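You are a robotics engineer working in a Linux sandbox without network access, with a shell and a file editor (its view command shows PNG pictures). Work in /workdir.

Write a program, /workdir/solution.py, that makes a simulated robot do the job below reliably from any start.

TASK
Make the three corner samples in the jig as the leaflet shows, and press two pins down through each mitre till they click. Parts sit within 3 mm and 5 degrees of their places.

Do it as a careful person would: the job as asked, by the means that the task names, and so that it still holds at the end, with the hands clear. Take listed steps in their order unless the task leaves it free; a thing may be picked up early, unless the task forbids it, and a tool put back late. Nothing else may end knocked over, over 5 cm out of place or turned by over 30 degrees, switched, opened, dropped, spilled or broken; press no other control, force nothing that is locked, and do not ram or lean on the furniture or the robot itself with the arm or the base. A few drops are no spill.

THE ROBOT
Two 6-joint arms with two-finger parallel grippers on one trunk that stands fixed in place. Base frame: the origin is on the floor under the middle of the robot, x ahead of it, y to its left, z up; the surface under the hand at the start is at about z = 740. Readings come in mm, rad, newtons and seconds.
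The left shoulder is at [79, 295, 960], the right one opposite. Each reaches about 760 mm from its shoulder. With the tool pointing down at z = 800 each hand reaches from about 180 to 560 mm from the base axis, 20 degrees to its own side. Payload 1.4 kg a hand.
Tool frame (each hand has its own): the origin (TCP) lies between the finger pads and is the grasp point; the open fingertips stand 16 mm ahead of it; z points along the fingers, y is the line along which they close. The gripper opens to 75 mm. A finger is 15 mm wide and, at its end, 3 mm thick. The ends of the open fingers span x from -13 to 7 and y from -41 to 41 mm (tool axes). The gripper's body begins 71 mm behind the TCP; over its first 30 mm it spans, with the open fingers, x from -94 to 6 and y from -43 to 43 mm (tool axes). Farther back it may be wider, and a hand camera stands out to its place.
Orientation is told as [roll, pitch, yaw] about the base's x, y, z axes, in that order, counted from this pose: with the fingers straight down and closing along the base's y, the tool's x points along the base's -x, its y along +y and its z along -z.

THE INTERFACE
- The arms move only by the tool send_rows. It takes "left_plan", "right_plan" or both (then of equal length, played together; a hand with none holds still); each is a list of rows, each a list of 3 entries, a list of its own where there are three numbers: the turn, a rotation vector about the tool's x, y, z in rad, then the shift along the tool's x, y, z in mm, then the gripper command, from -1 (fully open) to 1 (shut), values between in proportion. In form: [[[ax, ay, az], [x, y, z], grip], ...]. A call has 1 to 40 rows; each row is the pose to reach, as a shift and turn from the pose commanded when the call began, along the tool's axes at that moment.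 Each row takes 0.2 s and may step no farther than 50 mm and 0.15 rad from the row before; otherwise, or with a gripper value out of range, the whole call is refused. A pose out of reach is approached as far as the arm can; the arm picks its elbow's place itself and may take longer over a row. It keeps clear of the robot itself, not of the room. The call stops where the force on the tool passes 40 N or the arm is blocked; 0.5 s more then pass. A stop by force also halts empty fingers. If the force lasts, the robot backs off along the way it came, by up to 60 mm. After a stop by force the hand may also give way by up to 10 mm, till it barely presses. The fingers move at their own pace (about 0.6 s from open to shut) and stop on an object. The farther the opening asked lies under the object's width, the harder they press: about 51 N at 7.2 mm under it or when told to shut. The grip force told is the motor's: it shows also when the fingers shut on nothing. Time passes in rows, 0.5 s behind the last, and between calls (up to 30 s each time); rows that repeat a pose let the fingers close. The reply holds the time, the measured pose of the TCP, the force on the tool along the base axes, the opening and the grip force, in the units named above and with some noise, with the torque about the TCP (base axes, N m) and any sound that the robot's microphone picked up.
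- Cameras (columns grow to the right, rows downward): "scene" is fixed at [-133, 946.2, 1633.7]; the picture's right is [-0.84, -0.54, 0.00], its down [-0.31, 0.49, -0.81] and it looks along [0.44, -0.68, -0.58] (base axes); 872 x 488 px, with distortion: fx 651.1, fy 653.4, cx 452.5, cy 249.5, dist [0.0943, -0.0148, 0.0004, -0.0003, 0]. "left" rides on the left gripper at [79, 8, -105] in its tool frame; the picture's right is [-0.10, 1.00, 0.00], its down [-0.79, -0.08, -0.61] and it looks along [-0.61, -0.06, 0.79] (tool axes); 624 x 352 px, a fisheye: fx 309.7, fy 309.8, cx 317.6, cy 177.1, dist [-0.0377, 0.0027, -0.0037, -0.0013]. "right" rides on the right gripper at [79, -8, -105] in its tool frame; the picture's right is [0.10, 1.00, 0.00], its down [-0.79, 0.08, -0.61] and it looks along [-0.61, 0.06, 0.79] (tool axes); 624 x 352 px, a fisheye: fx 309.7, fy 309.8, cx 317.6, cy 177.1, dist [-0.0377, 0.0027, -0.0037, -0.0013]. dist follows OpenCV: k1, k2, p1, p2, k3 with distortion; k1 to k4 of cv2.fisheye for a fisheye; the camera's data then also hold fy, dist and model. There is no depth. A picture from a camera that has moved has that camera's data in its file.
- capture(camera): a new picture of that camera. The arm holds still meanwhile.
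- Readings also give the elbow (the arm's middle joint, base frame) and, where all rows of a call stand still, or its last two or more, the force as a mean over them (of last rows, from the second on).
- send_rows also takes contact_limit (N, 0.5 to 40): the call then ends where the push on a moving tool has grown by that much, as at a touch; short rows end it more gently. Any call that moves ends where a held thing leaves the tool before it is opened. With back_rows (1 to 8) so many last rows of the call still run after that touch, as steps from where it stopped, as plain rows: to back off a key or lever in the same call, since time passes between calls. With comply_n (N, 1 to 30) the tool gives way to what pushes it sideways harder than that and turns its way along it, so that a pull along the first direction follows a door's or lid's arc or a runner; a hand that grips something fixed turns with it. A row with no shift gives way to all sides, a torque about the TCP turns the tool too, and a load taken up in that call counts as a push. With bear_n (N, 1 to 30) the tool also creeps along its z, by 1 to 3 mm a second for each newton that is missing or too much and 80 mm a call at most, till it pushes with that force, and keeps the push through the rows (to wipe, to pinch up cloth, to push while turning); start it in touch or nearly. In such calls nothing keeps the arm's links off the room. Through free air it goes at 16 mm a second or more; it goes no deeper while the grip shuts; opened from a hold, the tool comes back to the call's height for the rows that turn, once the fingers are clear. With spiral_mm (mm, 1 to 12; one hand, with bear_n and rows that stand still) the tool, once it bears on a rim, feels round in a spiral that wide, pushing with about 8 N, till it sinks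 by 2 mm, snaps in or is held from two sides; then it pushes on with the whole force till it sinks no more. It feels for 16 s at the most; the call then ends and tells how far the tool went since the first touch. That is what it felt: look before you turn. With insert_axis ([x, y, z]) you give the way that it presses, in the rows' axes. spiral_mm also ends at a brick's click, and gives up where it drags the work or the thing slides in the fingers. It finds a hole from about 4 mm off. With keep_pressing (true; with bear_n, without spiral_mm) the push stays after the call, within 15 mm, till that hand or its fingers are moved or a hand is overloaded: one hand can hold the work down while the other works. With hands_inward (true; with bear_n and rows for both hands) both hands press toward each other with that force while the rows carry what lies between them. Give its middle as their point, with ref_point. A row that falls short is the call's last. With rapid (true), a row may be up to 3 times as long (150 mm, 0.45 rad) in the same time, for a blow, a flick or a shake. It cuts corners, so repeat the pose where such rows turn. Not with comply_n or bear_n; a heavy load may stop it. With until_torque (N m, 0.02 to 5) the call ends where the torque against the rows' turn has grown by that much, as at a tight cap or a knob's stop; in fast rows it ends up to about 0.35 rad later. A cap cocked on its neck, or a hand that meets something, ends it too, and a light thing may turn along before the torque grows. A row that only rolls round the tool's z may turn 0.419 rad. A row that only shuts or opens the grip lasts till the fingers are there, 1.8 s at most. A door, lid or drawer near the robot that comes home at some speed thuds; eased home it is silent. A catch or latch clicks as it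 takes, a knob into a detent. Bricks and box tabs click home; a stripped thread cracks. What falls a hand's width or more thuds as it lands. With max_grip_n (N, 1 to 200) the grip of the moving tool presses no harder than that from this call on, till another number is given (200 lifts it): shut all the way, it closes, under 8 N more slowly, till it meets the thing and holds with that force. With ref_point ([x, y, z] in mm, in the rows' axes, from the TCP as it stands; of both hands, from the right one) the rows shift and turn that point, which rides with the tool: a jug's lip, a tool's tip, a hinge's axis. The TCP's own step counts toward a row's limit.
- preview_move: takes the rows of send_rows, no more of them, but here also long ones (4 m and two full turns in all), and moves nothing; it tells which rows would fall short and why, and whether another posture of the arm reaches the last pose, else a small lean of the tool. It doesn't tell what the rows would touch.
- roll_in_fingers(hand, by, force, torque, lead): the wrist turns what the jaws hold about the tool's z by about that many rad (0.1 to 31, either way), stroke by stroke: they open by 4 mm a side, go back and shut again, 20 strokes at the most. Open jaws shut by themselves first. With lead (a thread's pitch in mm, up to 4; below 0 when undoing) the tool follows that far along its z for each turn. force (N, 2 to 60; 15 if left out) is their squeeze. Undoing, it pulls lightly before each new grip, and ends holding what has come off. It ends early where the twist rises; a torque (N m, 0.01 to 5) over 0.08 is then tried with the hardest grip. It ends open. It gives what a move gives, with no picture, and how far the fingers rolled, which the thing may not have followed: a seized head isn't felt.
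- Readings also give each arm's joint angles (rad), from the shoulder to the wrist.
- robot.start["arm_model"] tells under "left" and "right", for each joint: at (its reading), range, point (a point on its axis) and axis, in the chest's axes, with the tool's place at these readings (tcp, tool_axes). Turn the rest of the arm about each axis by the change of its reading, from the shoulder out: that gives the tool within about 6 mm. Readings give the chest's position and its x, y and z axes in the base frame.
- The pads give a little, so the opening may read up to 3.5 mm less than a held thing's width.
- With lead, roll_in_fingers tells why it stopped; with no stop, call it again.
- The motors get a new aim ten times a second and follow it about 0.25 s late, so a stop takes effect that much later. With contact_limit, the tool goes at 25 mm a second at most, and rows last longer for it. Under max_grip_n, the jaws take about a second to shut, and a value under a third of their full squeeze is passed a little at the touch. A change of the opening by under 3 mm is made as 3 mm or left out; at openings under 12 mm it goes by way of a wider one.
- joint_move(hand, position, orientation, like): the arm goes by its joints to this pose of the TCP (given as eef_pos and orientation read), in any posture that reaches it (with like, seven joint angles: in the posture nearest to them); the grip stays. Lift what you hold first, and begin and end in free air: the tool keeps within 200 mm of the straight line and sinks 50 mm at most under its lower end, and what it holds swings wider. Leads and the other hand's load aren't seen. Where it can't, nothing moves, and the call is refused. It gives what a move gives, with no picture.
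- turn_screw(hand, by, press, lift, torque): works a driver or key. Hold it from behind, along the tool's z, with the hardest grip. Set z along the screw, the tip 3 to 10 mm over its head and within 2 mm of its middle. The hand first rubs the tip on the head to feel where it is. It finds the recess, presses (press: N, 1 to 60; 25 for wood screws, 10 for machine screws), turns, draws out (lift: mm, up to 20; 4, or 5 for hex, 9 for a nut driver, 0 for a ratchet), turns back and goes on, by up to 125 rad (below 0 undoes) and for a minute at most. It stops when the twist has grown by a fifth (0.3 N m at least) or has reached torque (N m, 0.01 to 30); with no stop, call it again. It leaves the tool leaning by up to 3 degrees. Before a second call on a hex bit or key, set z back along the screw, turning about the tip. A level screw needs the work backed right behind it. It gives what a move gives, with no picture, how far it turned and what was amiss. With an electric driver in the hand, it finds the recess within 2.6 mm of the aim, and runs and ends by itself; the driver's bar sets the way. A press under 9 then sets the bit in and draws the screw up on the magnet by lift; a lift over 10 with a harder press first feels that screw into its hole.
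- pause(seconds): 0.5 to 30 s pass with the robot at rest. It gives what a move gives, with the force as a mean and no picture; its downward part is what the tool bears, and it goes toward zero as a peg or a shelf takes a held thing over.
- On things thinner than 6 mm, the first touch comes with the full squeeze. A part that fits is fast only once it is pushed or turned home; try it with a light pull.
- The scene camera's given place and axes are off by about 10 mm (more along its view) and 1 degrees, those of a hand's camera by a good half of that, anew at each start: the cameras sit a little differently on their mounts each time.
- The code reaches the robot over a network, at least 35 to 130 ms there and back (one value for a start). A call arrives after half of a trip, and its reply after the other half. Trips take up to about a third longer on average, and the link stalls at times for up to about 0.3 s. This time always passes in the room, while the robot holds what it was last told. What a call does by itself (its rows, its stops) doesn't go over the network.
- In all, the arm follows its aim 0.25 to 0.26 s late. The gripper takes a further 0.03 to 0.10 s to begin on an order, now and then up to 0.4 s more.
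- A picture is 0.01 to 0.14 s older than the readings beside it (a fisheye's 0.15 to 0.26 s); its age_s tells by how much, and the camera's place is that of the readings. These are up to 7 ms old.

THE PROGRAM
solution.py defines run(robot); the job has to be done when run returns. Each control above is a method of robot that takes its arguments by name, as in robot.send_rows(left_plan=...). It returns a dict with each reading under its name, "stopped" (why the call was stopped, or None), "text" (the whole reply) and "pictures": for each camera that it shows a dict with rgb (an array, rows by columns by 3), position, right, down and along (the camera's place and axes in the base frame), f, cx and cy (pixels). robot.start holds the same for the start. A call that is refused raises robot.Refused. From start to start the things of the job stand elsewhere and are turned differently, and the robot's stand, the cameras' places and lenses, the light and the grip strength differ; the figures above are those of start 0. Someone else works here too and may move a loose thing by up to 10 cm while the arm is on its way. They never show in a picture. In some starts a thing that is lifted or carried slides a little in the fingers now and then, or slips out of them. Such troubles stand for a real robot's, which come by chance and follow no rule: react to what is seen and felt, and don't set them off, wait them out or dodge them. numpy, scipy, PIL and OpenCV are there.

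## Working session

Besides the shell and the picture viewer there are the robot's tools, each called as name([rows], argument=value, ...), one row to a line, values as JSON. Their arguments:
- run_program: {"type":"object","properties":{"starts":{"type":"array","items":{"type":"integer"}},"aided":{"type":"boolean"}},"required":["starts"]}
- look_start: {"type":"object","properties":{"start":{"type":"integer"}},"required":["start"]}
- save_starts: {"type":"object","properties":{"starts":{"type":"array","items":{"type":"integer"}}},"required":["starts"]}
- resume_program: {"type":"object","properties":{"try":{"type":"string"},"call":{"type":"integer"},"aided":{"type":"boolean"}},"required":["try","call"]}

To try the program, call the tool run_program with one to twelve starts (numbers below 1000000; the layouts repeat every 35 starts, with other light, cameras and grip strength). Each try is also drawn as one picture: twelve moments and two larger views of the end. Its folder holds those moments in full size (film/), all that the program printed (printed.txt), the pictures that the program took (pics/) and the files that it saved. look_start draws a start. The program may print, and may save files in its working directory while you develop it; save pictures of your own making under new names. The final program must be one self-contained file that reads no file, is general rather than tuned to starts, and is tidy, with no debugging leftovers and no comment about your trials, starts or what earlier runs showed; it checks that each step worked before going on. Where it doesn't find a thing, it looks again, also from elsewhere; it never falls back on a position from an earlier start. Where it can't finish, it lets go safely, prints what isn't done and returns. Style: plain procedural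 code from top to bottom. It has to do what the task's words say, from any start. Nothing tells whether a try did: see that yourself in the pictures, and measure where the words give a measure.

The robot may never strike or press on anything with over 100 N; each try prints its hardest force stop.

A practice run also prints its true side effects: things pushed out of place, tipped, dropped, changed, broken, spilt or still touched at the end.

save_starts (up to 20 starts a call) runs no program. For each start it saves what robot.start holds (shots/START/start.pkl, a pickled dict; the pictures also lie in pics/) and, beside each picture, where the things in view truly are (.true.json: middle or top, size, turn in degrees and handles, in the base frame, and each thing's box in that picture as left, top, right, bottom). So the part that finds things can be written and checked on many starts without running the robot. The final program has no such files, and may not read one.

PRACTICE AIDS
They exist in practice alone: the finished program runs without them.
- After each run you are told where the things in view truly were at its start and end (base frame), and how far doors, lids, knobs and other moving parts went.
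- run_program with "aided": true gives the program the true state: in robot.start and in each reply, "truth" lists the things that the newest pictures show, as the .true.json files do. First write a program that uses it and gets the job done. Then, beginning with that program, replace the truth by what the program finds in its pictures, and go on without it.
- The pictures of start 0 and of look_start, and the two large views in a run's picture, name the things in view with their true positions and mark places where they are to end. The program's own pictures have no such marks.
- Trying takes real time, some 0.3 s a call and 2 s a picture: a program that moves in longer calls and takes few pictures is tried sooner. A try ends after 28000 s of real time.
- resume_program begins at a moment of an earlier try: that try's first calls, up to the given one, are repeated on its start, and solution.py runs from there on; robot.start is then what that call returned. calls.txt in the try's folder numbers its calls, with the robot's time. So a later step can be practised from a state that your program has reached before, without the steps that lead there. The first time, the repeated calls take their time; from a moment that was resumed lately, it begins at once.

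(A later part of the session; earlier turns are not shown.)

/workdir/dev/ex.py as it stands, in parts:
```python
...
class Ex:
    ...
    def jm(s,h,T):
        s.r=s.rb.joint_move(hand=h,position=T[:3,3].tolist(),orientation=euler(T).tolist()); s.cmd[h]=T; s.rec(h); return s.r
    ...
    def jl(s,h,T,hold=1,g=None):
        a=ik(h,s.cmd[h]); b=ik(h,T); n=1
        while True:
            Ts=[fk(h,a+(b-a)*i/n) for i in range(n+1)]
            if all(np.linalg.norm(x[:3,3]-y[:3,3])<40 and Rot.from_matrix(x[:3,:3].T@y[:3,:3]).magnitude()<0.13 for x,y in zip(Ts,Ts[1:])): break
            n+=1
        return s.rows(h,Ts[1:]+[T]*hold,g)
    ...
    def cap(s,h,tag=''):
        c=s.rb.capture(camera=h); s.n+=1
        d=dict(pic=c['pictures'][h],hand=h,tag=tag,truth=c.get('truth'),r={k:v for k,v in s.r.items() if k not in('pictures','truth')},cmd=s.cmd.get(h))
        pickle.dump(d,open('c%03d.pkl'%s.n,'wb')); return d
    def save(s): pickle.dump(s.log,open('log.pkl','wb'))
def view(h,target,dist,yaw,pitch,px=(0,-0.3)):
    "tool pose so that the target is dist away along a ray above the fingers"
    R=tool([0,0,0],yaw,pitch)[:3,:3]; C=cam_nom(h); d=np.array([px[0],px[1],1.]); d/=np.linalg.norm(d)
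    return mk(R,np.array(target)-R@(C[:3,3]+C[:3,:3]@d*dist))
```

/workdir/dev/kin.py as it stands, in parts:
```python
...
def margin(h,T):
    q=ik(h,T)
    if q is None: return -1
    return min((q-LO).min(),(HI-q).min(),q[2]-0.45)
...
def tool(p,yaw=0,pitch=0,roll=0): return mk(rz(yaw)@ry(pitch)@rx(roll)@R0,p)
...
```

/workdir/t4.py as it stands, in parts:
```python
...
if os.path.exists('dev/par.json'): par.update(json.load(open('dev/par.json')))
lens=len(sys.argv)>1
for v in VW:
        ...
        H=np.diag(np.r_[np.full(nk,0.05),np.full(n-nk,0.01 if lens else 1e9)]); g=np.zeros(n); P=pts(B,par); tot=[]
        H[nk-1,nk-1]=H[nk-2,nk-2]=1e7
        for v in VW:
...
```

View /workdir/v/a.png

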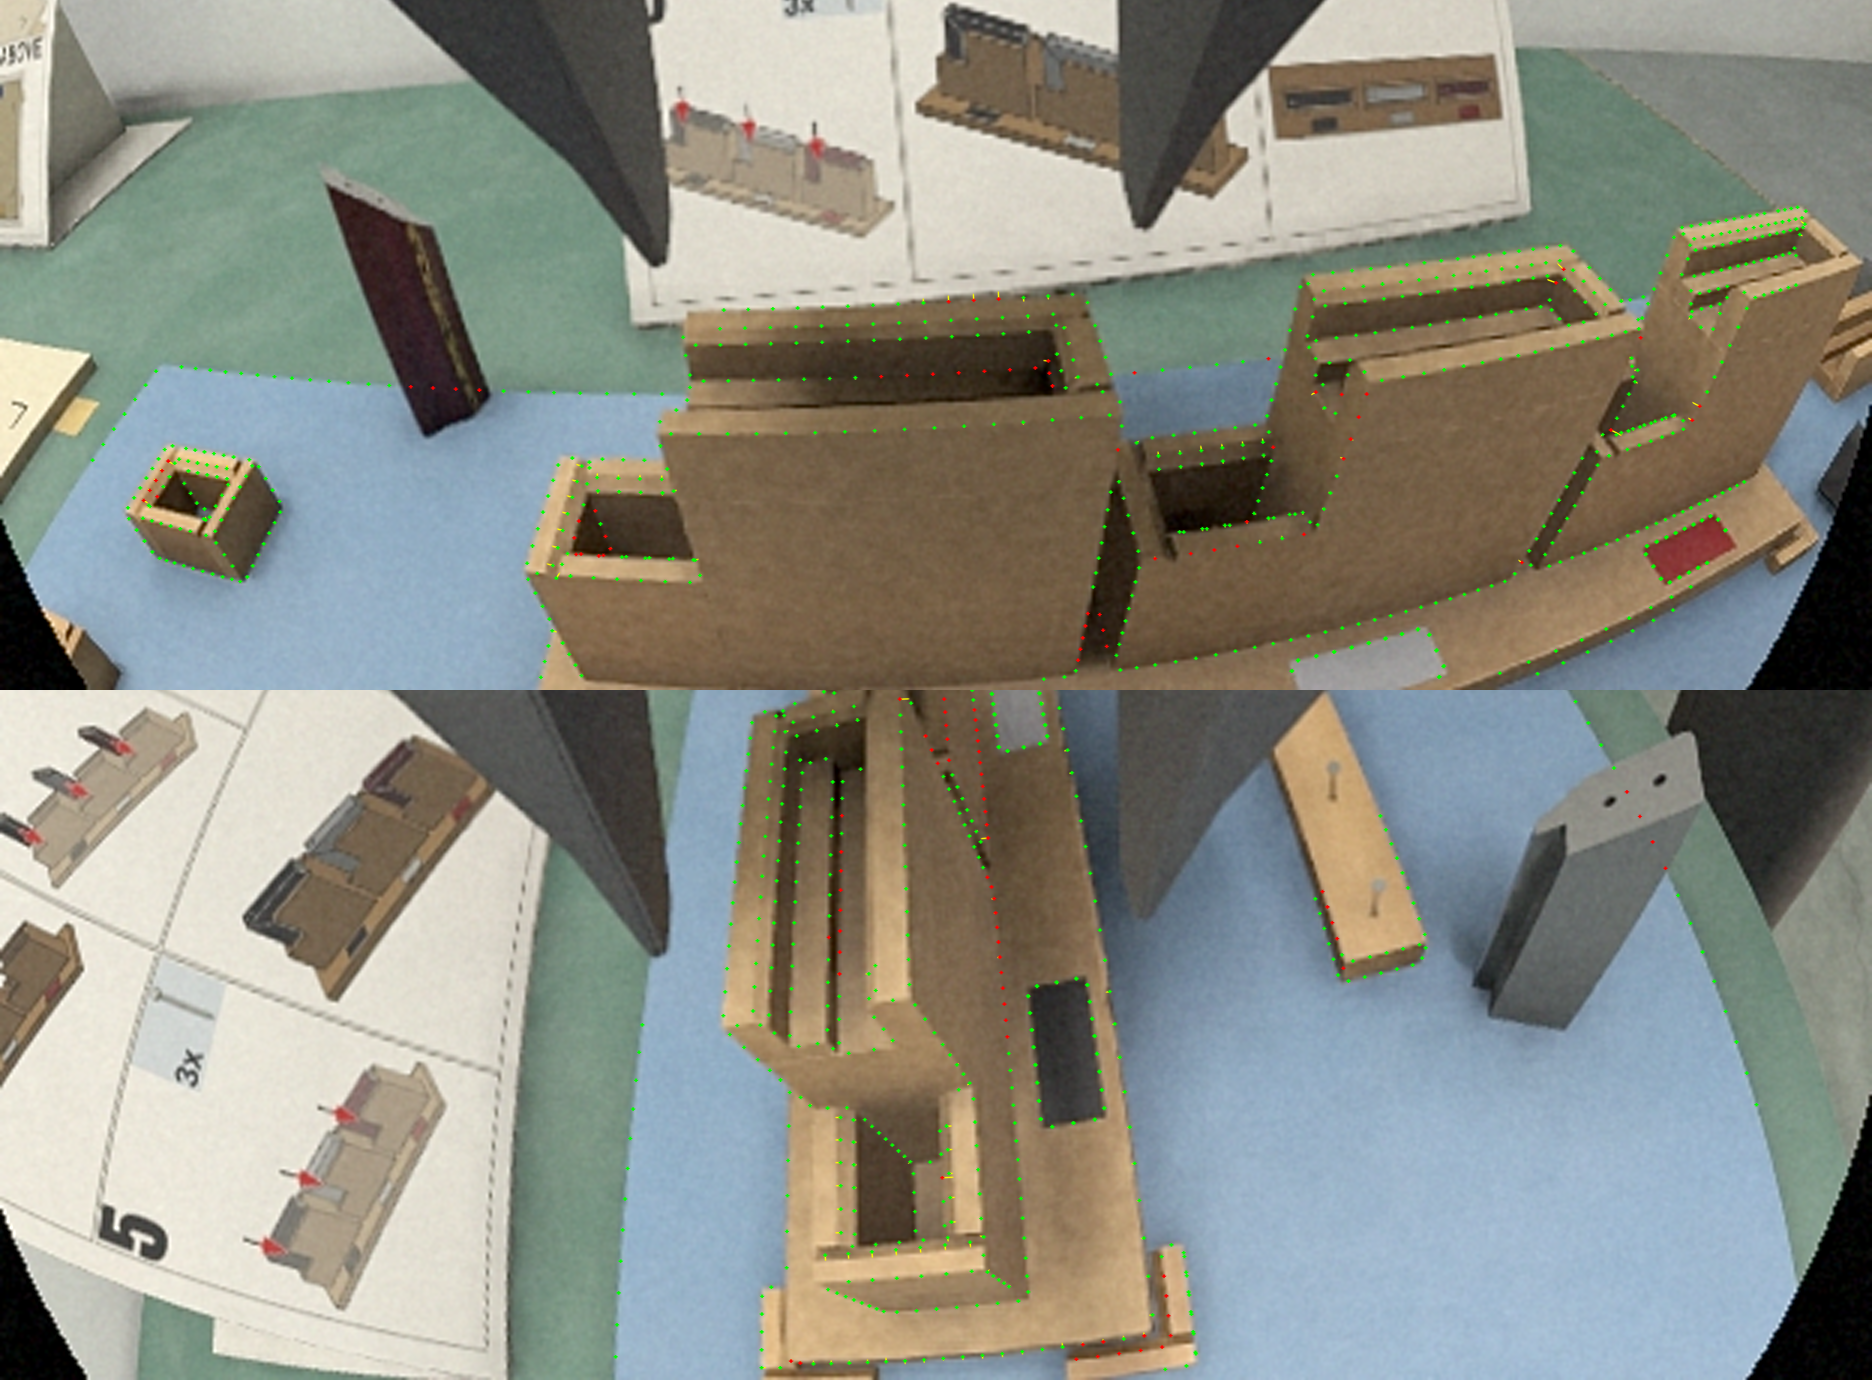

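```bash
cd /workdir; sed -i "s/H\[nk-1,nk-1\]=H\[nk-2,nk-2\]=1e7/for k in FIX: H[keys.index(k),keys.index(k)]=1e8/; s/^lens=len/FIX=dict(pitch=125,udx=85,ux=-5,uy1=370,uy0=300); par.update(FIX)\nlens=len/" t4.py; export OMP_NUM_THREADS=1; python3 t4.py >/dev/null; python3 t4.py | sed -n '5,6p'
cat > solution.py <<'E'
import sys; sys.path.insert(0,'/workdir/dev')
from ex import *
def plan():
    L=[]
    # start 10: board (480,68). legs: lying (518,-283,-86) (322,-36,100) (632,36,67); up (374,430) (605,369) (627,324)
    L.append(('left',tool([400,90,870],0,0),None))
    for T in (tool([400,-20,830],1.57,-0.5),tool([385,-30,800],1.57,-0.75),tool([430,-20,860],1.9,-0.3),tool([345,-10,840],1.1,-0.5)): L.append(('right',T,'other'))
    L.append(('right',tool([330,-250,900],1.0,-0.2),None))
    L.append(('left',tool([330,150,900],0,0),None))
    L.append(('left',tool([330,400,900],0,0),None))
    for yaw in (-1.7,-0.9,0,0.9,1.8):
        L.append(('left',view('left',[374,430,830],150,yaw,0.0,(0,-0.2)),'up'))
    for yaw in (1.8,0.9,0,-0.9,-1.6):
        L.append(('left',view('left',[374,430,810],200,yaw,-0.45,(0,-0.3)),'up'))
    L.append(('left',tool([450,380,920],0,0),None))
    for yaw in (-1.2,-0.6,0,0.6,1.2):
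        L.append(('left',view('left',[615,345,830],190,yaw,-0.3,(0,-0.25)),'up'))
    L.append(('left',tool([330,400,950],0,0),None))
    for yaw in (-1.2,-0.4,0.4,1.2,2.2):
        L.append(('right',view('right',[322,-36,770],175,yaw,-0.25,(0,-0.25)),'ly'))
    L.append(('right',tool([400,-250,900],0,0),None))
    for yaw in (1.7,0.8,0,-0.8,-1.6):
        L.append(('right',view('right',[518,-283,770],175,yaw,-0.25,(0,-0.25)),'ly'))
    return L
def run(robot):
    e=Ex(robot)
    e.jm('left',tool([330,300,1000])); e.jm('right',tool([300,-400,1000]))
    for h,T,tag in plan():
        if margin(h,T)<0.02: continue
        e.jl(h,T,hold=2)
        if tag:
            e.cap(h,tag)
            if tag=='other': 
                e.cap('left','self')
    e.save()
if __name__=='__main__':
    for h,T,tag in plan(): print(tag,T[:3,3].round(),round(margin(h,T),2),end='; ')
E
python3 solution.py
```

```text
3 0.5832237738140558 0.43207810392078616
px0=15.46(0.02) px1=104.70(0.04) py0=-194.86(0.04) py1=194.86(0.04) pz=11.44(0.02) sx0=-71.77(0.02) sx1=-47.57(0.02) sy=112.17(0.03) sz=11.55(0.03) jx=60.45(0.03) hw=9.43(0.02) wall=7.96(0.02) ch=2.03(0.03) cz=2.32(0.02) pitch=125.00(0.00) y0=58.23(0.03) plen=30.61(0.03) y1=-57.94(0.02) pockz=56.40(0.03) topz=98.73(0.03) floorz=81.43(0.11) ledgez=87.33(0.05) ledgex=1.95(0.04) tx0=20.46(0.02) tx1=36.49(0.02) ty=-4.99(0.02) tw=20.03(0.01) gx0=6.15(0.03) gx1=114.44(0.05) gy=204.24(0.02) gl=30.30(0.04) gw=5.34(0.04) gz=5.65(0.04) ux=-5.00(0.00) udx=85.00(0.00) uy0=300.00(0.00) uy1=370.00(0.00) uy2=334.98(0.04) uhw=9.44(0.02) uhl=15.11(0.02) uwall=8.00(0.02) uz=21.84(0.04) uch=2.40(0.03) lx=-4.60(0.02) ly0=-290.48(0.04) ly1=-368.17(0.04) lz=24.71(0.03) lfloor=7.12(0.12) lledge=13.41(0.07) lledgex=1.86(0.05) bx=164.50(0.02) by=429.56(0.06)
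None [400.  90. 870.] 0.41; other [400. -20. 830.] 0.97; other [385. -30. 800.] 0.91; other [430. -20. 860.] 0.46; other [345. -10. 840.] 1.08; None [ 330. -250.  900.] 0.66; None [330. 150. 900.] 0.48; None [330. 400. 900.] 0.51; up [371. 417. 859.] 0.12; up [381. 419. 859.] 0.62; up [387. 429. 859.] 0.56; up [383. 439. 859.] 0.56; up [372. 443. 859.] 0.63; up [381. 403. 887.] 0.47; up [357. 407. 887.] 0.87; up [346. 429. 887.] 0.85; up [356. 452. 887.] 0.6; up [374. 458. 887.] -0.13; None [450. 380. 920.] 0.21; up [609. 361. 896.] -1; up [601. 354. 896.] -1; up [598. 345. 896.] -1; up [601. 335. 896.] -1; up [609. 329. 896.] -1; None [330. 400. 950.] 0.31; ly [321. -31. 825.] 0.05; ly [318. -33. 825.] 0.8; ly [317. -37. 825.] 0.97; ly [320. -40. 825.] 0.97; ly [324. -40. 825.] 0.65; None [ 400. -250.  900.] 0.42; ly [ 518. -288.  825.] 0.39; ly [ 514. -286.  825.] 0.71; ly [ 513. -282.  825.] 0.8; ly [ 515. -279.  825.] 0.69; ly [ 519. -278.  825.] 0.41; 
```

```bash
cd /workdir; ls; ls dev runs; cat solution.py; cat dev/par.json
```

```text
dev
k0.py
k1.py
k2.py
k3.py
lst.py
mont.py
mp.py
pics
runs
shots
solution.py
start0
t1.py
t2.py
t3.py
t4.py
up.py
v
dev:
__pycache__
ex.py
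kin.py
mdl.py
par.json
views.pkl
vis.py

runs:
002_start1
005_start0
006_start0
007_start3
007_start5
007_start7
import sys; sys.path.insert(0,'/workdir/dev')
from ex import *
def plan():
    L=[]
    # start 10: board (480,68). legs: lying (518,-283,-86) (322,-36,100) (632,36,67); up (374,430) (605,369) (627,324)
    L.append(('left',tool([400,90,870],0,0),None))
    for T in (tool([400,-20,830],1.57,-0.5),tool([385,-30,800],1.57,-0.75),tool([430,-20,860],1.9,-0.3),tool([345,-10,840],1.1,-0.5)): L.append(('right',T,'other'))
    L.append(('right',tool([330,-250,900],1.0,-0.2),None))
    L.append(('left',tool([330,150,900],0,0),None))
    L.append(('left',tool([330,400,900],0,0),None))
    for yaw in (-1.7,-0.9,0,0.9,1.8):
        L.append(('left',view('left',[374,430,830],150,yaw,0.0,(0,-0.2)),'up'))
    for yaw in (1.8,0.9,0,-0.9,-1.6):
        L.append(('left',view('left',[374,430,810],200,yaw,-0.45,(0,-0.3)),'up'))
    L.append(('left',tool([450,380,920],0,0),None))
    for yaw in (-1.2,-0.6,0,0.6,1.2):
        L.append(('left',view('left',[615,345,830],190,yaw,-0.3,(0,-0.25)),'up'))
    L.append(('left',tool([330,400,950],0,0),None))
    for yaw in (-1.2,-0.4,0.4,1.2,2.2):
        L.append(('right',view('right',[322,-36,770],175,yaw,-0.25,(0,-0.25)),'ly'))
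    L.append(('right',tool([400,-250,900],0,0),None))
    for yaw in (1.7,0.8,0,-0.8,-1.6):
        L.append(('right',view('right',[518,-283,770],175,yaw,-0.25,(0,-0.25)),'ly'))
    return L
def run(robot):
    e=Ex(robot)
    e.jm('left',tool([330,300,1000])); e.jm('right',tool([300,-400,1000]))
    for h,T,tag in plan():
        if margin(h,T)<0.02: continue
        e.jl(h,T,hold=2)
        if tag:
            e.cap(h,tag)
            if tag=='other': 
                e.cap('left','self')
    e.save()
if __name__=='__main__':
    for h,T,tag in plan(): print(tag,T[:3,3].round(),round(margin(h,T),2),end='; ')
{"bx": 164.4992179452372, "by": 429.5561666369859, "px0": 15.464115464108536, "px1": 104.69612932594978, "py0": -194.8563047847958, "py1": 194.8578724587869, "pz": 11.442361861648427, "sx0": -71.76746373591266, "sx1": -47.5650438998479, "sy": 112.1716665286008, "sz": 11.547744210631468, "jx": 60.449515975079365, "hw": 9.426586877068237, "wall": 7.9636337204784455, "ch": 2.030611273481652, "cz": 2.3218510067772318, "pitch": 125.00003153893104, "y0": 58.233180384400775, "plen": 30.612312424475228, "y1": -57.941150161215845, "pockz": 56.401600665609344, "topz": 98.73185693761407, "floorz": 81.43411622701264, "ledgez": 87.32666702629975, "ledgex": 1.9459335006185599, "tx0": 20.45690393668119, "tx1": 36.48802157477736, "ty": -4.992407581530686, "tw": 20.03230077451405, "gx0": 6.1467870430239016, "gx1": 114.44476062687035, "gy": 204.2359667237612, "gl": 30.30443877554791, "gw": 5.337040755716963, "gz": 5.654359505814559, "ux": -4.999966298512975, "udx": 84.99997267231724, "uy0": 299.9999964143954, "uy1": 369.99999898737696, "uy2": 334.9839328878374, "uhw": 9.436805893503855, "uhl": 15.106441015581069, "uwall": 8.00171347279582, "uz": 21.836265560967284, "uch": 2.4003818271567923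, "lx": -4.598224179391735, "ly0": -290.4765759864673, "ly1": -368.16705058265984, "lz": 24.710301609894884, "lfloor": 7.124955035459397, "lledge": 13.406126781255178, "lledgex": 1.8621003870212671}
```

```bash
cd /workdir; cat dev/kin.py dev/ex.py
```

```text
import numpy as np
from scipy.spatial.transform import Rotation as Rot
R0=np.diag([-1.,1,-1])
SGN={'left':-1.0,'right':1.0}
LO=np.array([-2.583,-1.5359,0.0349,-1.5359,0.0349,-2.0595]); HI=np.array([3.019,2.0595,3.0543,1.5359,3.1067,2.0595])
def rx(a): c,s=np.cos(a),np.sin(a); return np.array([[1,0,0],[0,c,-s],[0,s,c]])
def ry(a): c,s=np.cos(a),np.sin(a); return np.array([[c,0,s],[0,1,0],[-s,0,c]])
def rz(a): c,s=np.cos(a),np.sin(a); return np.array([[c,-s,0],[s,c,0],[0,0,1]])
def mk(R,p):
    T=np.eye(4);T[:3,:3]=R;T[:3,3]=p;return T
def inv(T): return mk(T[:3,:3].T,-T[:3,:3].T@T[:3,3])
def fk(h,q,full=False):
    s=SGN[h]; A=rz(s*q[0]); b=np.array([60,-s*300,960.])
    S=b+A@[20,0,0]; B=A@ry(q[1]); E=S+B@[0,0,264]
    C=A@ry(q[1]+q[2]-np.pi/2); P=E+C@[245,0,60]
    D=A@ry(q[1]+q[2]+q[3]-np.pi); W=P+D@[0,0,-74]
    F=D@rx(-s*(q[4]-np.pi/2)); R=F@rz(-s*q[5])@R0
    T=mk(R,W+R@[44,0,166.3])
    if full: return T,np.array([b,S,E,P,W,W]),np.array([s*A[:,2],A[:,1],A[:,1],A[:,1],-s*D[:,0],-s*F[:,2]])
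    return T
def ik(h,T):
    s=SGN[h]; R=T[:3,:3]; W=T[:3,3]-R@[44,0,166.3]-[60,-s*300,960.]
    hd=np.arctan2(W[1],W[0]); A=rz(hd); M=A.T@R@R0; W=A.T@W
    b=np.arcsin(np.clip(-M[1,2],-1,1)); a=np.arctan2(M[0,2],M[2,2]); c=np.arctan2(M[1,0],M[1,1])
    P=W-ry(a)@[0,0,-74]-[20,0,0]; r=np.hypot(P[0],P[2]); L=np.hypot(245,60)
    if r>264+L-0.5 or r<60: return None
    q1=np.arctan2(P[0],P[2])-np.arccos((r*r+264**2-L*L)/(2*r*264))
    q2=np.arccos((r*r-264**2-L*L)/(2*264*L))+np.arctan2(60,245)
    return np.array([s*hd,q1,q2,a+np.pi-q1-q2,np.pi/2-s*b,-s*c])
def margin(h,T):
    q=ik(h,T)
    if q is None: return -1
    return min((q-LO).min(),(HI-q).min(),q[2]-0.45)
def pose(r,h):
    return mk(Rot.from_euler('xyz',r[h+'_orientation']).as_matrix()@R0,r[h+'_eef_pos'])
def joints(r,h): return np.delete(np.array(r[h+'_joint angles']),2)
def euler(T): return Rot.from_matrix(T[:3,:3]@R0).as_euler('xyz')
def cam_nom(h):
    s=SGN[h]; r=np.array([0.0975*s,0.9952,0]); a=np.array([-0.609,0.0597*s,0.791]); a/=np.linalg.norm(a); r=r-a*(r@a); r/=np.linalg.norm(r)
    return mk(np.array([r,np.cross(a,r),a]).T,[79.25,-7.75*s,-105.4])
def tool(p,yaw=0,pitch=0,roll=0): return mk(rz(yaw)@ry(pitch)@rx(roll)@R0,p)
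def jac(h,q):
    T,P,A=fk(h,q,True); return np.vstack([np.cross(A,T[:3,3]-P).T,A.T])
import pickle,time,numpy as np
from kin import *
class Ex:
    def __init__(s,robot):
        s.rb=robot; s.r=robot.start; s.cmd={h:pose(s.r,h) for h in SGN}; s.g={'left':-1,'right':-1}; s.n=0; s.log=[]
    def jm(s,h,T):
        s.r=s.rb.joint_move(hand=h,position=T[:3,3].tolist(),orientation=euler(T).tolist()); s.cmd[h]=T; s.rec(h); return s.r
    def rec(s,h):
        s.log.append((h,s.cmd[h].copy(),{k:v for k,v in s.r.items() if k not in('pictures','truth')}))
    def rows(s,h,Ts,g=None,**kw):
        if g is not None: s.g[h]=g
        for k in range(0,len(Ts),40):
            I=inv(s.cmd[h]); rows=[]
            for T in Ts[k:k+40]:
                D=I@T; rows.append([Rot.from_matrix(D[:3,:3]).as_rotvec().tolist(),D[:3,3].tolist(),s.g[h]])
            s.r=s.rb.send_rows(**{h+'_plan':rows},**kw); s.cmd[h]=Ts[k:k+40][-1]
            s.rec(h)
            if s.r['stopped']: print('STOP',s.r['stopped']); break
        return s.r
    def lin(s,h,T,step=30,hold=1,g=None,**kw):
        A=s.cmd[h]; w=Rot.from_matrix(A[:3,:3].T@T[:3,:3]).as_rotvec(); d=T[:3,3]-A[:3,3]
        n=int(max(1,np.ceil(np.linalg.norm(d)/step),np.ceil(np.linalg.norm(w)/0.12)))
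        return s.rows(h,[mk(A[:3,:3]@Rot.from_rotvec(w*i/n).as_matrix(),A[:3,3]+d*i/n) for i in range(1,n+1)]+[T]*hold,g,**kw)
    def jl(s,h,T,hold=1,g=None):
        a=ik(h,s.cmd[h]); b=ik(h,T); n=1
        while True:
            Ts=[fk(h,a+(b-a)*i/n) for i in range(n+1)]
            if all(np.linalg.norm(x[:3,3]-y[:3,3])<40 and Rot.from_matrix(x[:3,:3].T@y[:3,:3]).magnitude()<0.13 for x,y in zip(Ts,Ts[1:])): break
            n+=1
        return s.rows(h,Ts[1:]+[T]*hold,g)
    def grip(s,h,g,n=5,**kw): return s.rows(h,[s.cmd[h]]*n,g,**kw)
    def cap(s,h,tag=''):
        c=s.rb.capture(camera=h); s.n+=1
        d=dict(pic=c['pictures'][h],hand=h,tag=tag,truth=c.get('truth'),r={k:v for k,v in s.r.items() if k not in('pictures','truth')},cmd=s.cmd.get(h))
        pickle.dump(d,open('c%03d.pkl'%s.n,'wb')); return d
    def save(s): pickle.dump(s.log,open('log.pkl','wb'))
def view(h,target,dist,yaw,pitch,px=(0,-0.3)):
    "tool pose so that the target is dist away along a ray above the fingers"
    R=tool([0,0,0],yaw,pitch)[:3,:3]; C=cam_nom(h); d=np.array([px[0],px[1],1.]); d/=np.linalg.norm(d)
    return mk(R,np.array(target)-R@(C[:3,3]+C[:3,:3]@d*dist))
```

```bash
cd /workdir; cat dev/vis.py dev/mdl.py
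```

```text
import numpy as np, cv2
from scipy.spatial import ConvexHull
from kin import *
def twist(x): return mk(Rot.from_rotvec(x[3:6]).as_matrix(),x[:3])
def untwist(T): return np.r_[T[:3,3],Rot.from_matrix(T[:3,:3]).as_rotvec()]
def apply(T,P): return np.asarray(P,float)@T[:3,:3].T+T[:3,3]
def unit(v): v=np.asarray(v,float); return v/(np.linalg.norm(v,axis=-1,keepdims=True)+1e-12)
def cam_pose(pic): 
    R=np.array([pic['right'],pic['down'],pic['along']]).T; u,_,v=np.linalg.svd(R); return mk(u@v,pic['position'])
def project(pic,P):
    k=pic['dist']; r=np.hypot(P[...,0],P[...,1])+1e-9
    if pic['model']=='fisheye':
        t=np.minimum(np.arctan2(r,P[...,2]),1.45); t2=t*t; s=t*(1+t2*(k[0]+t2*(k[1]+t2*(k[2]+t2*k[3]))))/r
        x,y=P[...,0]*s,P[...,1]*s
    else:
        z=np.maximum(P[...,2],0.7*r); a,b=P[...,0]/z,P[...,1]/z; t2=a*a+b*b; s=1+t2*(k[0]+t2*(k[1]+t2*k[4]))
        x,y=a*s+2*k[2]*a*b+k[3]*(t2+2*a*a),b*s+k[2]*(t2+2*b*b)+2*k[3]*a*b
    return np.stack([pic['f']*x+pic['cx'],pic['fy']*y+pic['cy']],-1)
def rays(pic,uv):
    uv=np.asarray(uv,float); f=np.array([pic['f'],pic['fy']]); a=(uv-[pic['cx'],pic['cy']])/f
    for _ in range(7):
        r=np.linalg.norm(a,axis=-1,keepdims=True)+1e-9
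        V=np.concatenate([a/r*np.sin(r),np.cos(r)],-1) if pic['model']=='fisheye' else unit(np.concatenate([a,np.ones_like(r)],-1))
        a=a+(uv-project(pic,V))/f*0.97
    return V
def in_view(pic,P,uv,m=3):
    h,w=pic['rgb'].shape[:2]; ang=np.arctan2(np.hypot(P[...,0],P[...,1]),P[...,2])
    return (uv[...,0]>m)&(uv[...,0]<w-1-m)&(uv[...,1]>m)&(uv[...,1]<h-1-m)&(ang<1.0)
def pick(im,uv):
    s=uv.shape[:-1]; m=uv.reshape(-1,2).astype(np.float32); n=len(m); w=1000; m=np.vstack([m,np.zeros((-n%w+w*(n==0),2),np.float32)]).reshape(-1,w,2)
    o=cv2.remap(im,m,None,cv2.INTER_LINEAR,borderMode=cv2.BORDER_REPLICATE)
    return o.reshape((-1,)+im.shape[2:])[:n].reshape(s+im.shape[2:])
COL=dict(blue=(115,145,178),green=(95,135,112),wood=(190,150,100),black=(55,55,55),grey=(140,142,142),red=(115,50,55),cut=(135,130,120),finger=(62,60,60),
         pblack=(55,55,55),pgrey=(170,170,175),pred=(165,55,60),other=(120,120,120))
MAT={k:i for i,k in enumerate(COL)}; LOGC=np.log(np.array(list(COL.values()),float))
def box(x0,x1,y0,y1,z0,z1): return np.array([[x,y,z] for x in(x0,x1) for y in(y0,y1) for z in(z0,z1)],float)
def prism(axis,a0,a1,prof): return np.array([np.insert(np.array(p,float),axis,a) for a in(a0,a1) for p in prof])
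def body(solids,step=5.0,skip=()):
    "solids: (vertices, material). Gives planes for ray casting and points along the visible edges."
    PL=[];E=[];off=0
    for s,(V,m) in enumerate(solids):
        H=ConvexHull(V); eq=[]
        for e in H.equations:
            if not any(np.abs(e-f).max()<1e-3 for f in eq): eq.append(e)
        eq=np.array(eq); PL.append(eq); on=np.abs(V@eq[:,:3].T+eq[:,3])<2e-3
        for i in range(len(V)):
            for j in range(i):
                L=np.linalg.norm(V[i]-V[j])
                if (on[i]&on[j]).sum()>=2 and L>2.5 and m not in skip:
                    n=max(1,int(round(L/(step if L<300 else 2*step))))
                    E+=[(off+i,off+j,(k+.5)/n,s) for k in range(n)]
        off+=len(V)
    K=max(len(p) for p in PL); planes=np.array([np.vstack([p,p[[0]*(K-len(p))]]) for p in PL]); E=np.array(E)
    V=np.vstack([v for v,_ in solids]); i,j,u=E[:,0].astype(int),E[:,1].astype(int),E[:,2:3]
    P=V[i]*(1-u)+V[j]*u; D=unit(V[j]-V[i]); mat=np.array([MAT[m] for _,m in solids])
    a=unit(np.cross(D,[.31,.53,.79])); b=np.cross(D,a); occ=[]; mats=[]
    for t in np.arange(36)*np.pi/18:
        Q=P+0.04*(a*np.cos(t)+b*np.sin(t)); ins=((Q@planes[:,:,:3].reshape(-1,3).T).reshape(len(Q),-1,K)+planes[:,:,3]).max(2)<0
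        occ.append(ins.any(1))
    n=np.sum(occ,0); keep=(n!=18)&(n<35)
    _,first=np.unique(np.round(P,1),axis=0,return_index=True); keep&=np.isin(np.arange(len(P)),first)
    C=np.array([(v.min(0)+v.max(0))/2 for v,_ in solids]); Rr=np.array([np.linalg.norm(v-c,axis=1).max() for (v,_),c in zip(solids,C)])
    return dict(planes=planes,mat=mat,centre=C,radius=Rr,P=P[keep],D=D[keep],iju=(i[keep],j[keep],u[keep]),solid=E[keep,3].astype(int),concave=n[keep]>18,verts=V)
def cast(items,V):
    "items: (body, pose in the camera's frame). For each ray: distance, item, material and normal of the first hit."
    n=len(V); best=np.full(n,np.inf); who=np.full(n,-1); mat=np.full(n,MAT['other']); nor=np.zeros((n,3))
    for k,(B,T) in enumerate(items):
        o=-T[:3,:3].T@T[:3,3]; W=V@T[:3,:3]; C=B['centre']-o; al=W@C.T
        i,s=np.nonzero(((C*C).sum(1)-al*al<B['radius']**2)&(al>-B['radius']))
        if not len(i): continue
        pl=B['planes']; den=np.einsum('ikc,ic->ik',pl[s,:,:3],W[i]); den[np.abs(den)<1e-9]=1e-9
        t=-(pl[:,:,:3]@o+pl[:,:,3])[s]/den; te=np.where(den<0,t,-np.inf); f=te.argmax(1); t0=te[np.arange(len(i)),f]
        ok=np.nonzero((t0<np.where(den>0,t,np.inf).min(1))&(t0>0)&(t0<best[i]))[0]; ok=ok[np.argsort(-t0[ok])]
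        r=i[ok]; best[r]=t0[ok]; who[r]=k; mat[r]=B['mat'][s[ok]]; nor[r]=pl[s[ok],f[ok],:3]@T[:3,:3].T
    return best,who,mat,nor
def smooth(pic):
    if 'soft' not in pic: pic['soft']=cv2.GaussianBlur(pic['rgb'].astype(np.float32),(0,0),0.7)
    return pic['soft']
def edges(pic,items,k,up,reach,wood_only=False,outline=False):
    "Candidates for the picture's edges along the normals of item k's visible model edges."
    B,T=items[k]; P=apply(T,B['P']); uv=project(pic,P); idx=np.nonzero(in_view(pic,P,uv))[0]; P,uv=P[idx],uv[idx]
    dist=np.linalg.norm(P,axis=1); V=P/dist[:,None]; ok=cast(items,V)[0]>dist-0.7
    idx,P,uv,V,dist=idx[ok],P[ok],uv[ok],V[ok],dist[ok]; D=B['D'][idx]@T[:3,:3].T
    side=np.cross(V,D); sl=np.linalg.norm(side,axis=1); side=unit(side)
    tg=unit(project(pic,P+0.1*D)-uv); nr=tg[:,::-1]*[1,-1]; nr*=np.sign(((project(pic,P+0.1*side)-uv)*nr).sum(1))[:,None]
    hit=[cast(items,unit(V+side*s/pic['f'])) for s in(-2.2,-0.4,0.4,2.2)]
    col=[LOGC[h[2]]+np.log(0.62+0.38*np.clip(h[3]@up,-.3,1))[:,None] for h in hit]
    same=lambda a,b:(hit[a][2]==hit[b][2])&(hit[a][1]==hit[b][1])&((hit[a][3]*hit[b][3]).sum(1)>0.99)|(hit[a][1]<0)&(hit[b][1]<0)
    differ=hit[1][2]!=hit[2][2]; exp=col[2]-col[1]; unknown=(hit[1][2]==MAT['other'])|(hit[2][2]==MAT['other'])
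    clean=same(0,1)&same(2,3)
    ok=(sl>0.25)&~same(1,2)&(differ if outline else clean|differ&(hit[0][2]==hit[1][2])&(hit[2][2]==hit[3][2]))
    for h in hit: ok&=(h[1]==k)|(h[0]>dist-1)
    base=np.where(differ,1.0,np.where(np.abs(exp[:,0])>0.15,0.6,0.3))*np.where(clean,1,0.4)*np.where(unknown,0.4,1)*np.where(B['concave'][idx]&~differ,0.3,1)
    idx,uv,nr,tg,exp,base,differ,unknown=[a[ok] for a in(idx,uv,nr,tg,exp,base,differ,unknown)]
    s=np.arange(-reach-3,reach+3.01,0.5 if reach<8 else 1.0); ds=s[1]-s[0]; g=int(round(1/ds))
    prof=sum(pick(smooth(pic),uv[:,None]+s[:,None]*nr[:,None]+t*tg[:,None]) for t in(-1.5,0,1.5))/3
    G=np.linalg.norm(prof[:,2*g:]-prof[:,:-2*g],axis=2); c=G[:,g:-g]; l=G[:,g-1:-g-1]; r=G[:,g+1:len(G.T)-g+1]
    pos=s[2*g:-2*g]+ds*np.clip(0.5*(l-r)/np.minimum(l-2*c+r,-1e-6),-.5,.5)
    d=np.log(prof[:,4*g:]+8)-np.log(prof[:,:-4*g]+8); lum=d.mean(2); ch=d-lum[:,:,None]
    el=exp.mean(1)[:,None]; ec=(exp-el)[:,None]; en=np.linalg.norm(ec,axis=2)
    fit=np.exp(-0.5*((ch-0.8*ec)**2).sum(2)/(0.13+0.3*en)**2)*np.where((lum*el<0)&(np.abs(el)>0.15)&(en<0.3),0.15,1)
    fit=np.where(unknown[:,None],0.7,fit)
    w=np.where((c>=l)&(c>r),fit*c**2/(c**2+14.0**2),0)*in_frame(pic,uv[:,None]+pos[:,:,None]*nr[:,None])
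    top=np.argsort(-w,axis=1)[:,:4]; w=np.take_along_axis(w,top,1); pos=np.take_along_axis(pos,top,1)
    return dict(pic=pic,idx=idx,P=B['P'][idx],nr=nr,uv=uv,at=(uv*nr).sum(1)[:,None]+pos,w=w,base=base,differ=differ)
def in_frame(pic,uv):
    h,w=pic['rgb'].shape[:2]
    return (np.abs(uv[...,0]-w/2)<w/2-3)&(np.abs(uv[...,1]-h/2)<h/2-3)&((pic['model']!='fisheye')|(np.hypot(uv[...,0]-pic['cx'],uv[...,1]-pic['cy'])<300))
def match(E,T,sigma):
    "Residual (px) and weight of each edge point, with the body at T in the camera's frame."
    r=E['at']-(project(E['pic'],apply(T,E['P']))*E['nr']).sum(1)[:,None]; w=E['w']/(1+(r/sigma)**2/2)**2
    b=w.argmax(1); a=np.arange(len(b)); return r[a,b],w[a,b]*E['base']
def slope(E,T,T_of,n):
    u0=(project(E['pic'],apply(T,E['P']))*E['nr']).sum(1)
    return np.stack([((project(E['pic'],apply(T_of(np.eye(n)[i]*1e-4),E['P']))*E['nr']).sum(1)-u0)/1e-4 for i in range(n)],1)
def locate(pic,items,C,sd=(10,10,10,.05,.05,.05),reaches=(12,5,3),hand=()):
    "Refines the camera's pose C against items[0]; items stand in the world, hand's in the camera's frame."
    C0=C; W=np.diag(1/np.array(sd)**2)
    for reach in reaches:
        I=inv(C); E=edges(pic,[(B,I@T) for B,T in items]+list(hand),0,I[:3,2],reach,outline=reach>8)
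        for sigma in np.geomspace(reach/1.5,max(0.5,reach/5),6):
            at=lambda x:inv(C@twist(x))@items[0][1]; T=at(np.zeros(6))
            r,w=match(E,T,sigma); J=slope(E,T,at,6); w=w/max(sigma,0.7)**2
            H=J.T@(J*w[:,None])+W; C=C@twist(np.linalg.solve(H,J.T@(w*r)-W@untwist(inv(C0)@C)))
    r,w=match(E,inv(C)@items[0][1],0.7)
    return C,dict(E=E,r=r,w=w,score=w.sum()/(E['base'].sum()+1e-9),H=H,n=len(r))
def draw(pic,Es,Ts,sc=3,crop=None,rot=True):
    im=(255*(pic['rgb'][:,:,::-1]/255.)**0.8).astype(np.uint8); im=cv2.resize(im,None,fx=sc,fy=sc,interpolation=cv2.INTER_CUBIC)
    for E,T in zip(Es,Ts):
        uv=project(pic,apply(T,E['P'])); r,w=match(E,T,1.5)
        for u,n,a,b in zip(uv,E['nr'],r,w/E['base']):
            p=tuple(np.round(((u+.5)*sc-.5)*16).astype(int)); q=tuple(np.round(((u+a*n+.5)*sc-.5)*16).astype(int))
            if b>0.05: cv2.line(im,p,q,(0,255,255),1,cv2.LINE_AA,4)
            cv2.circle(im,p,20,(0,255,0) if b>0.2 else (0,0,255),-1,cv2.LINE_AA,4)
    if crop: im=im[crop[1]*sc:crop[3]*sc,crop[0]*sc:crop[2]*sc]
    return np.ascontiguousarray(im[::-1,::-1]) if rot else im
from vis import *
PAR=dict(bx=165,by=430,px0=15,px1=105,py0=-195,py1=195,pz=12,sx0=-72,sx1=-48,sy=114,sz=9,
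 jx=62,hw=9.5,wall=8,ch=3,cz=3,pitch=125,y0=57,plen=31,y1=-61,pockz=55,topz=99,floorz=82,ledgez=87,ledgex=1,
 tx0=18,tx1=34,ty=-5,tw=20, gx0=7,gx1=113,gy=203,gl=30,gw=6,gz=8,
 ux=-5,udx=85,uy0=300,uy1=370,uy2=335,uhw=9.5,uhl=15.5,uwall=8,uz=25,uch=3,
 lx=-5,ly0=-290,ly1=-368,lz=25,lfloor=6,lledge=11,lledgex=1)
def wall(axis,a0,a1,inner,outer,z0,z1,ch,cz):
    s=np.sign(outer-inner); return prism(axis,a0,a1,[(inner,z0),(outer,z0),(outer,z1),(inner+s*ch,z1),(inner,z1-cz)])
def board_solids(p):
    g=type('P',(),p); S=[(box(-g.bx,g.bx,-g.by,g.by,-9,0),'blue'),(box(-215,420,-440,440,-40,-9),'green')]
    W=[box(g.px0,g.px1,g.py0,g.py1,0,g.pz),box(g.sx0,g.sx1,-g.sy,g.sy,0,g.sz)]
    for sx,x in((1,g.gx0),(-1,g.gx1)):
        for sy in(1,-1): W+=[box(x,x+sx*g.gl,sy*g.gy,sy*(g.gy-g.gw),0,g.gz),box(x,x+sx*g.gw,sy*(g.gy-g.gw),sy*(g.gy-g.gl),0,g.gz)]
    for k,m in zip((1,0,-1),('pblack','pgrey','pred')):
        o=k*g.pitch; a=o+g.y0; b=a-g.wall; c=b-g.plen; d=o+g.y1; x=g.jx; h=g.hw; H=h+g.wall
        W+=[wall(0,x-H,x+H,b,a,g.pz,g.pockz,g.ch,g.cz),box(x-H,x+H,d,c,g.pz,g.floorz),box(x+g.ledgex,x+h,d+g.wall,c,g.floorz,g.ledgez),wall(0,x-h,x+h,d+g.wall,d,g.floorz,g.topz,g.ch,g.cz)]
        for s in(1,-1): W+=[wall(1,c,b,x+s*h,x+s*H,g.pz,g.pockz,g.ch,g.cz),wall(1,d,c,x+s*h,x+s*H,g.floorz,g.topz,g.ch,g.cz)]
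        S.append((box(g.tx0,g.tx1,o+g.ty-g.tw,o+g.ty+g.tw,g.pz,g.pz+0.3),m))
    for k,y in zip((-1,0,1),(g.uy0,g.uy1,g.uy2)):
        x=g.ux+k*g.udx; h=g.uhw; H=h+g.uwall; l=g.uhl
        for s in(1,-1): W+=[wall(0,x-H,x+H,y+s*l,y+s*(l+g.uwall),0,g.uz,g.uch,g.uch),wall(1,y-l,y+l,x+s*h,x+s*H,0,g.uz,g.uch,g.uch)]
        x=g.lx+k*g.udx; e=g.ly1+g.uwall
        W+=[wall(1,g.ly1,g.ly0,x+s*h,x+s*H,0,g.lz,g.uch,g.uch) for s in(1,-1)]+[wall(0,x-h,x+h,e,g.ly1,0,g.lz,g.uch,g.uch),box(x-h,x+h,e,g.ly0,0,g.lfloor),box(x+g.lledgex,x+h,e,g.ly0,g.lfloor,g.lledge)]
    return S+[(v,'wood') for v in W]
def crude_hand(gap):
    S=[(np.array([[x,s*(gap/2+y),z] for x,y,z in[(16,-5,14),(16,9,14),(-8,-5,18),(-8,9,18),(18,-5,-72),(18,30,-72),(-90,-5,-66),(-90,30,-66)]]),'finger') for s in(1,-1)]
    return body(S+[(box(-100,18,-75,75,-100,-66),'finger')],step=50)
def blueness(pic):
    if 'blue' not in pic:
        L=np.log(smooth(pic)+10); v=L[:,:,2]-L[:,:,0]; u=L[:,:,2]-L[:,:,1]
        ref=np.percentile(u[(L.mean(2)>4)],93)
        pic['blue']=np.clip((u-(ref-0.14))/0.06,-1,1).astype(np.float32)
    return pic['blue']
def coarse(pic,B,C,hand,span=0.11):
    uv=np.stack(np.meshgrid(np.arange(6,620,7.),np.arange(4,350,7.)),-1).reshape(-1,2); V=rays(pic,uv)
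    ok=in_frame(pic,uv)&(cast(hand,V)[1]<0); uv,V=uv[ok],V[ok]; obs=pick(blueness(pic),uv)
    for sp,n in((span,5),(span/4,3)):
        # the expected picture, on a wider grid of directions
        a=np.stack(np.meshgrid(np.arange(-60,690,4.),np.arange(-60,410,4.)),-1); W=rays(pic,np.clip(a,-60,700).reshape(-1,2))
        X=np.where(cast([(B,inv(C))],W)[2]==MAT['blue'],1,-1).reshape(a.shape[:2]).astype(np.float32); X=cv2.GaussianBlur(X,(0,0),0.8)
        g=np.linspace(-sp,sp,2*n+1); best=(-1e9,0)
        for w in np.stack(np.meshgrid(g,g,g),-1).reshape(-1,3):
            R=Rot.from_rotvec(w).as_matrix(); s=(pick(X,(project(pic,V@R.T)+60)/4)*obs).mean()-0.3*w@w
            if s>best[0]: best=(s,R)
        C=C@mk(best[1],[0,0,0])
    return C,best[0]
```

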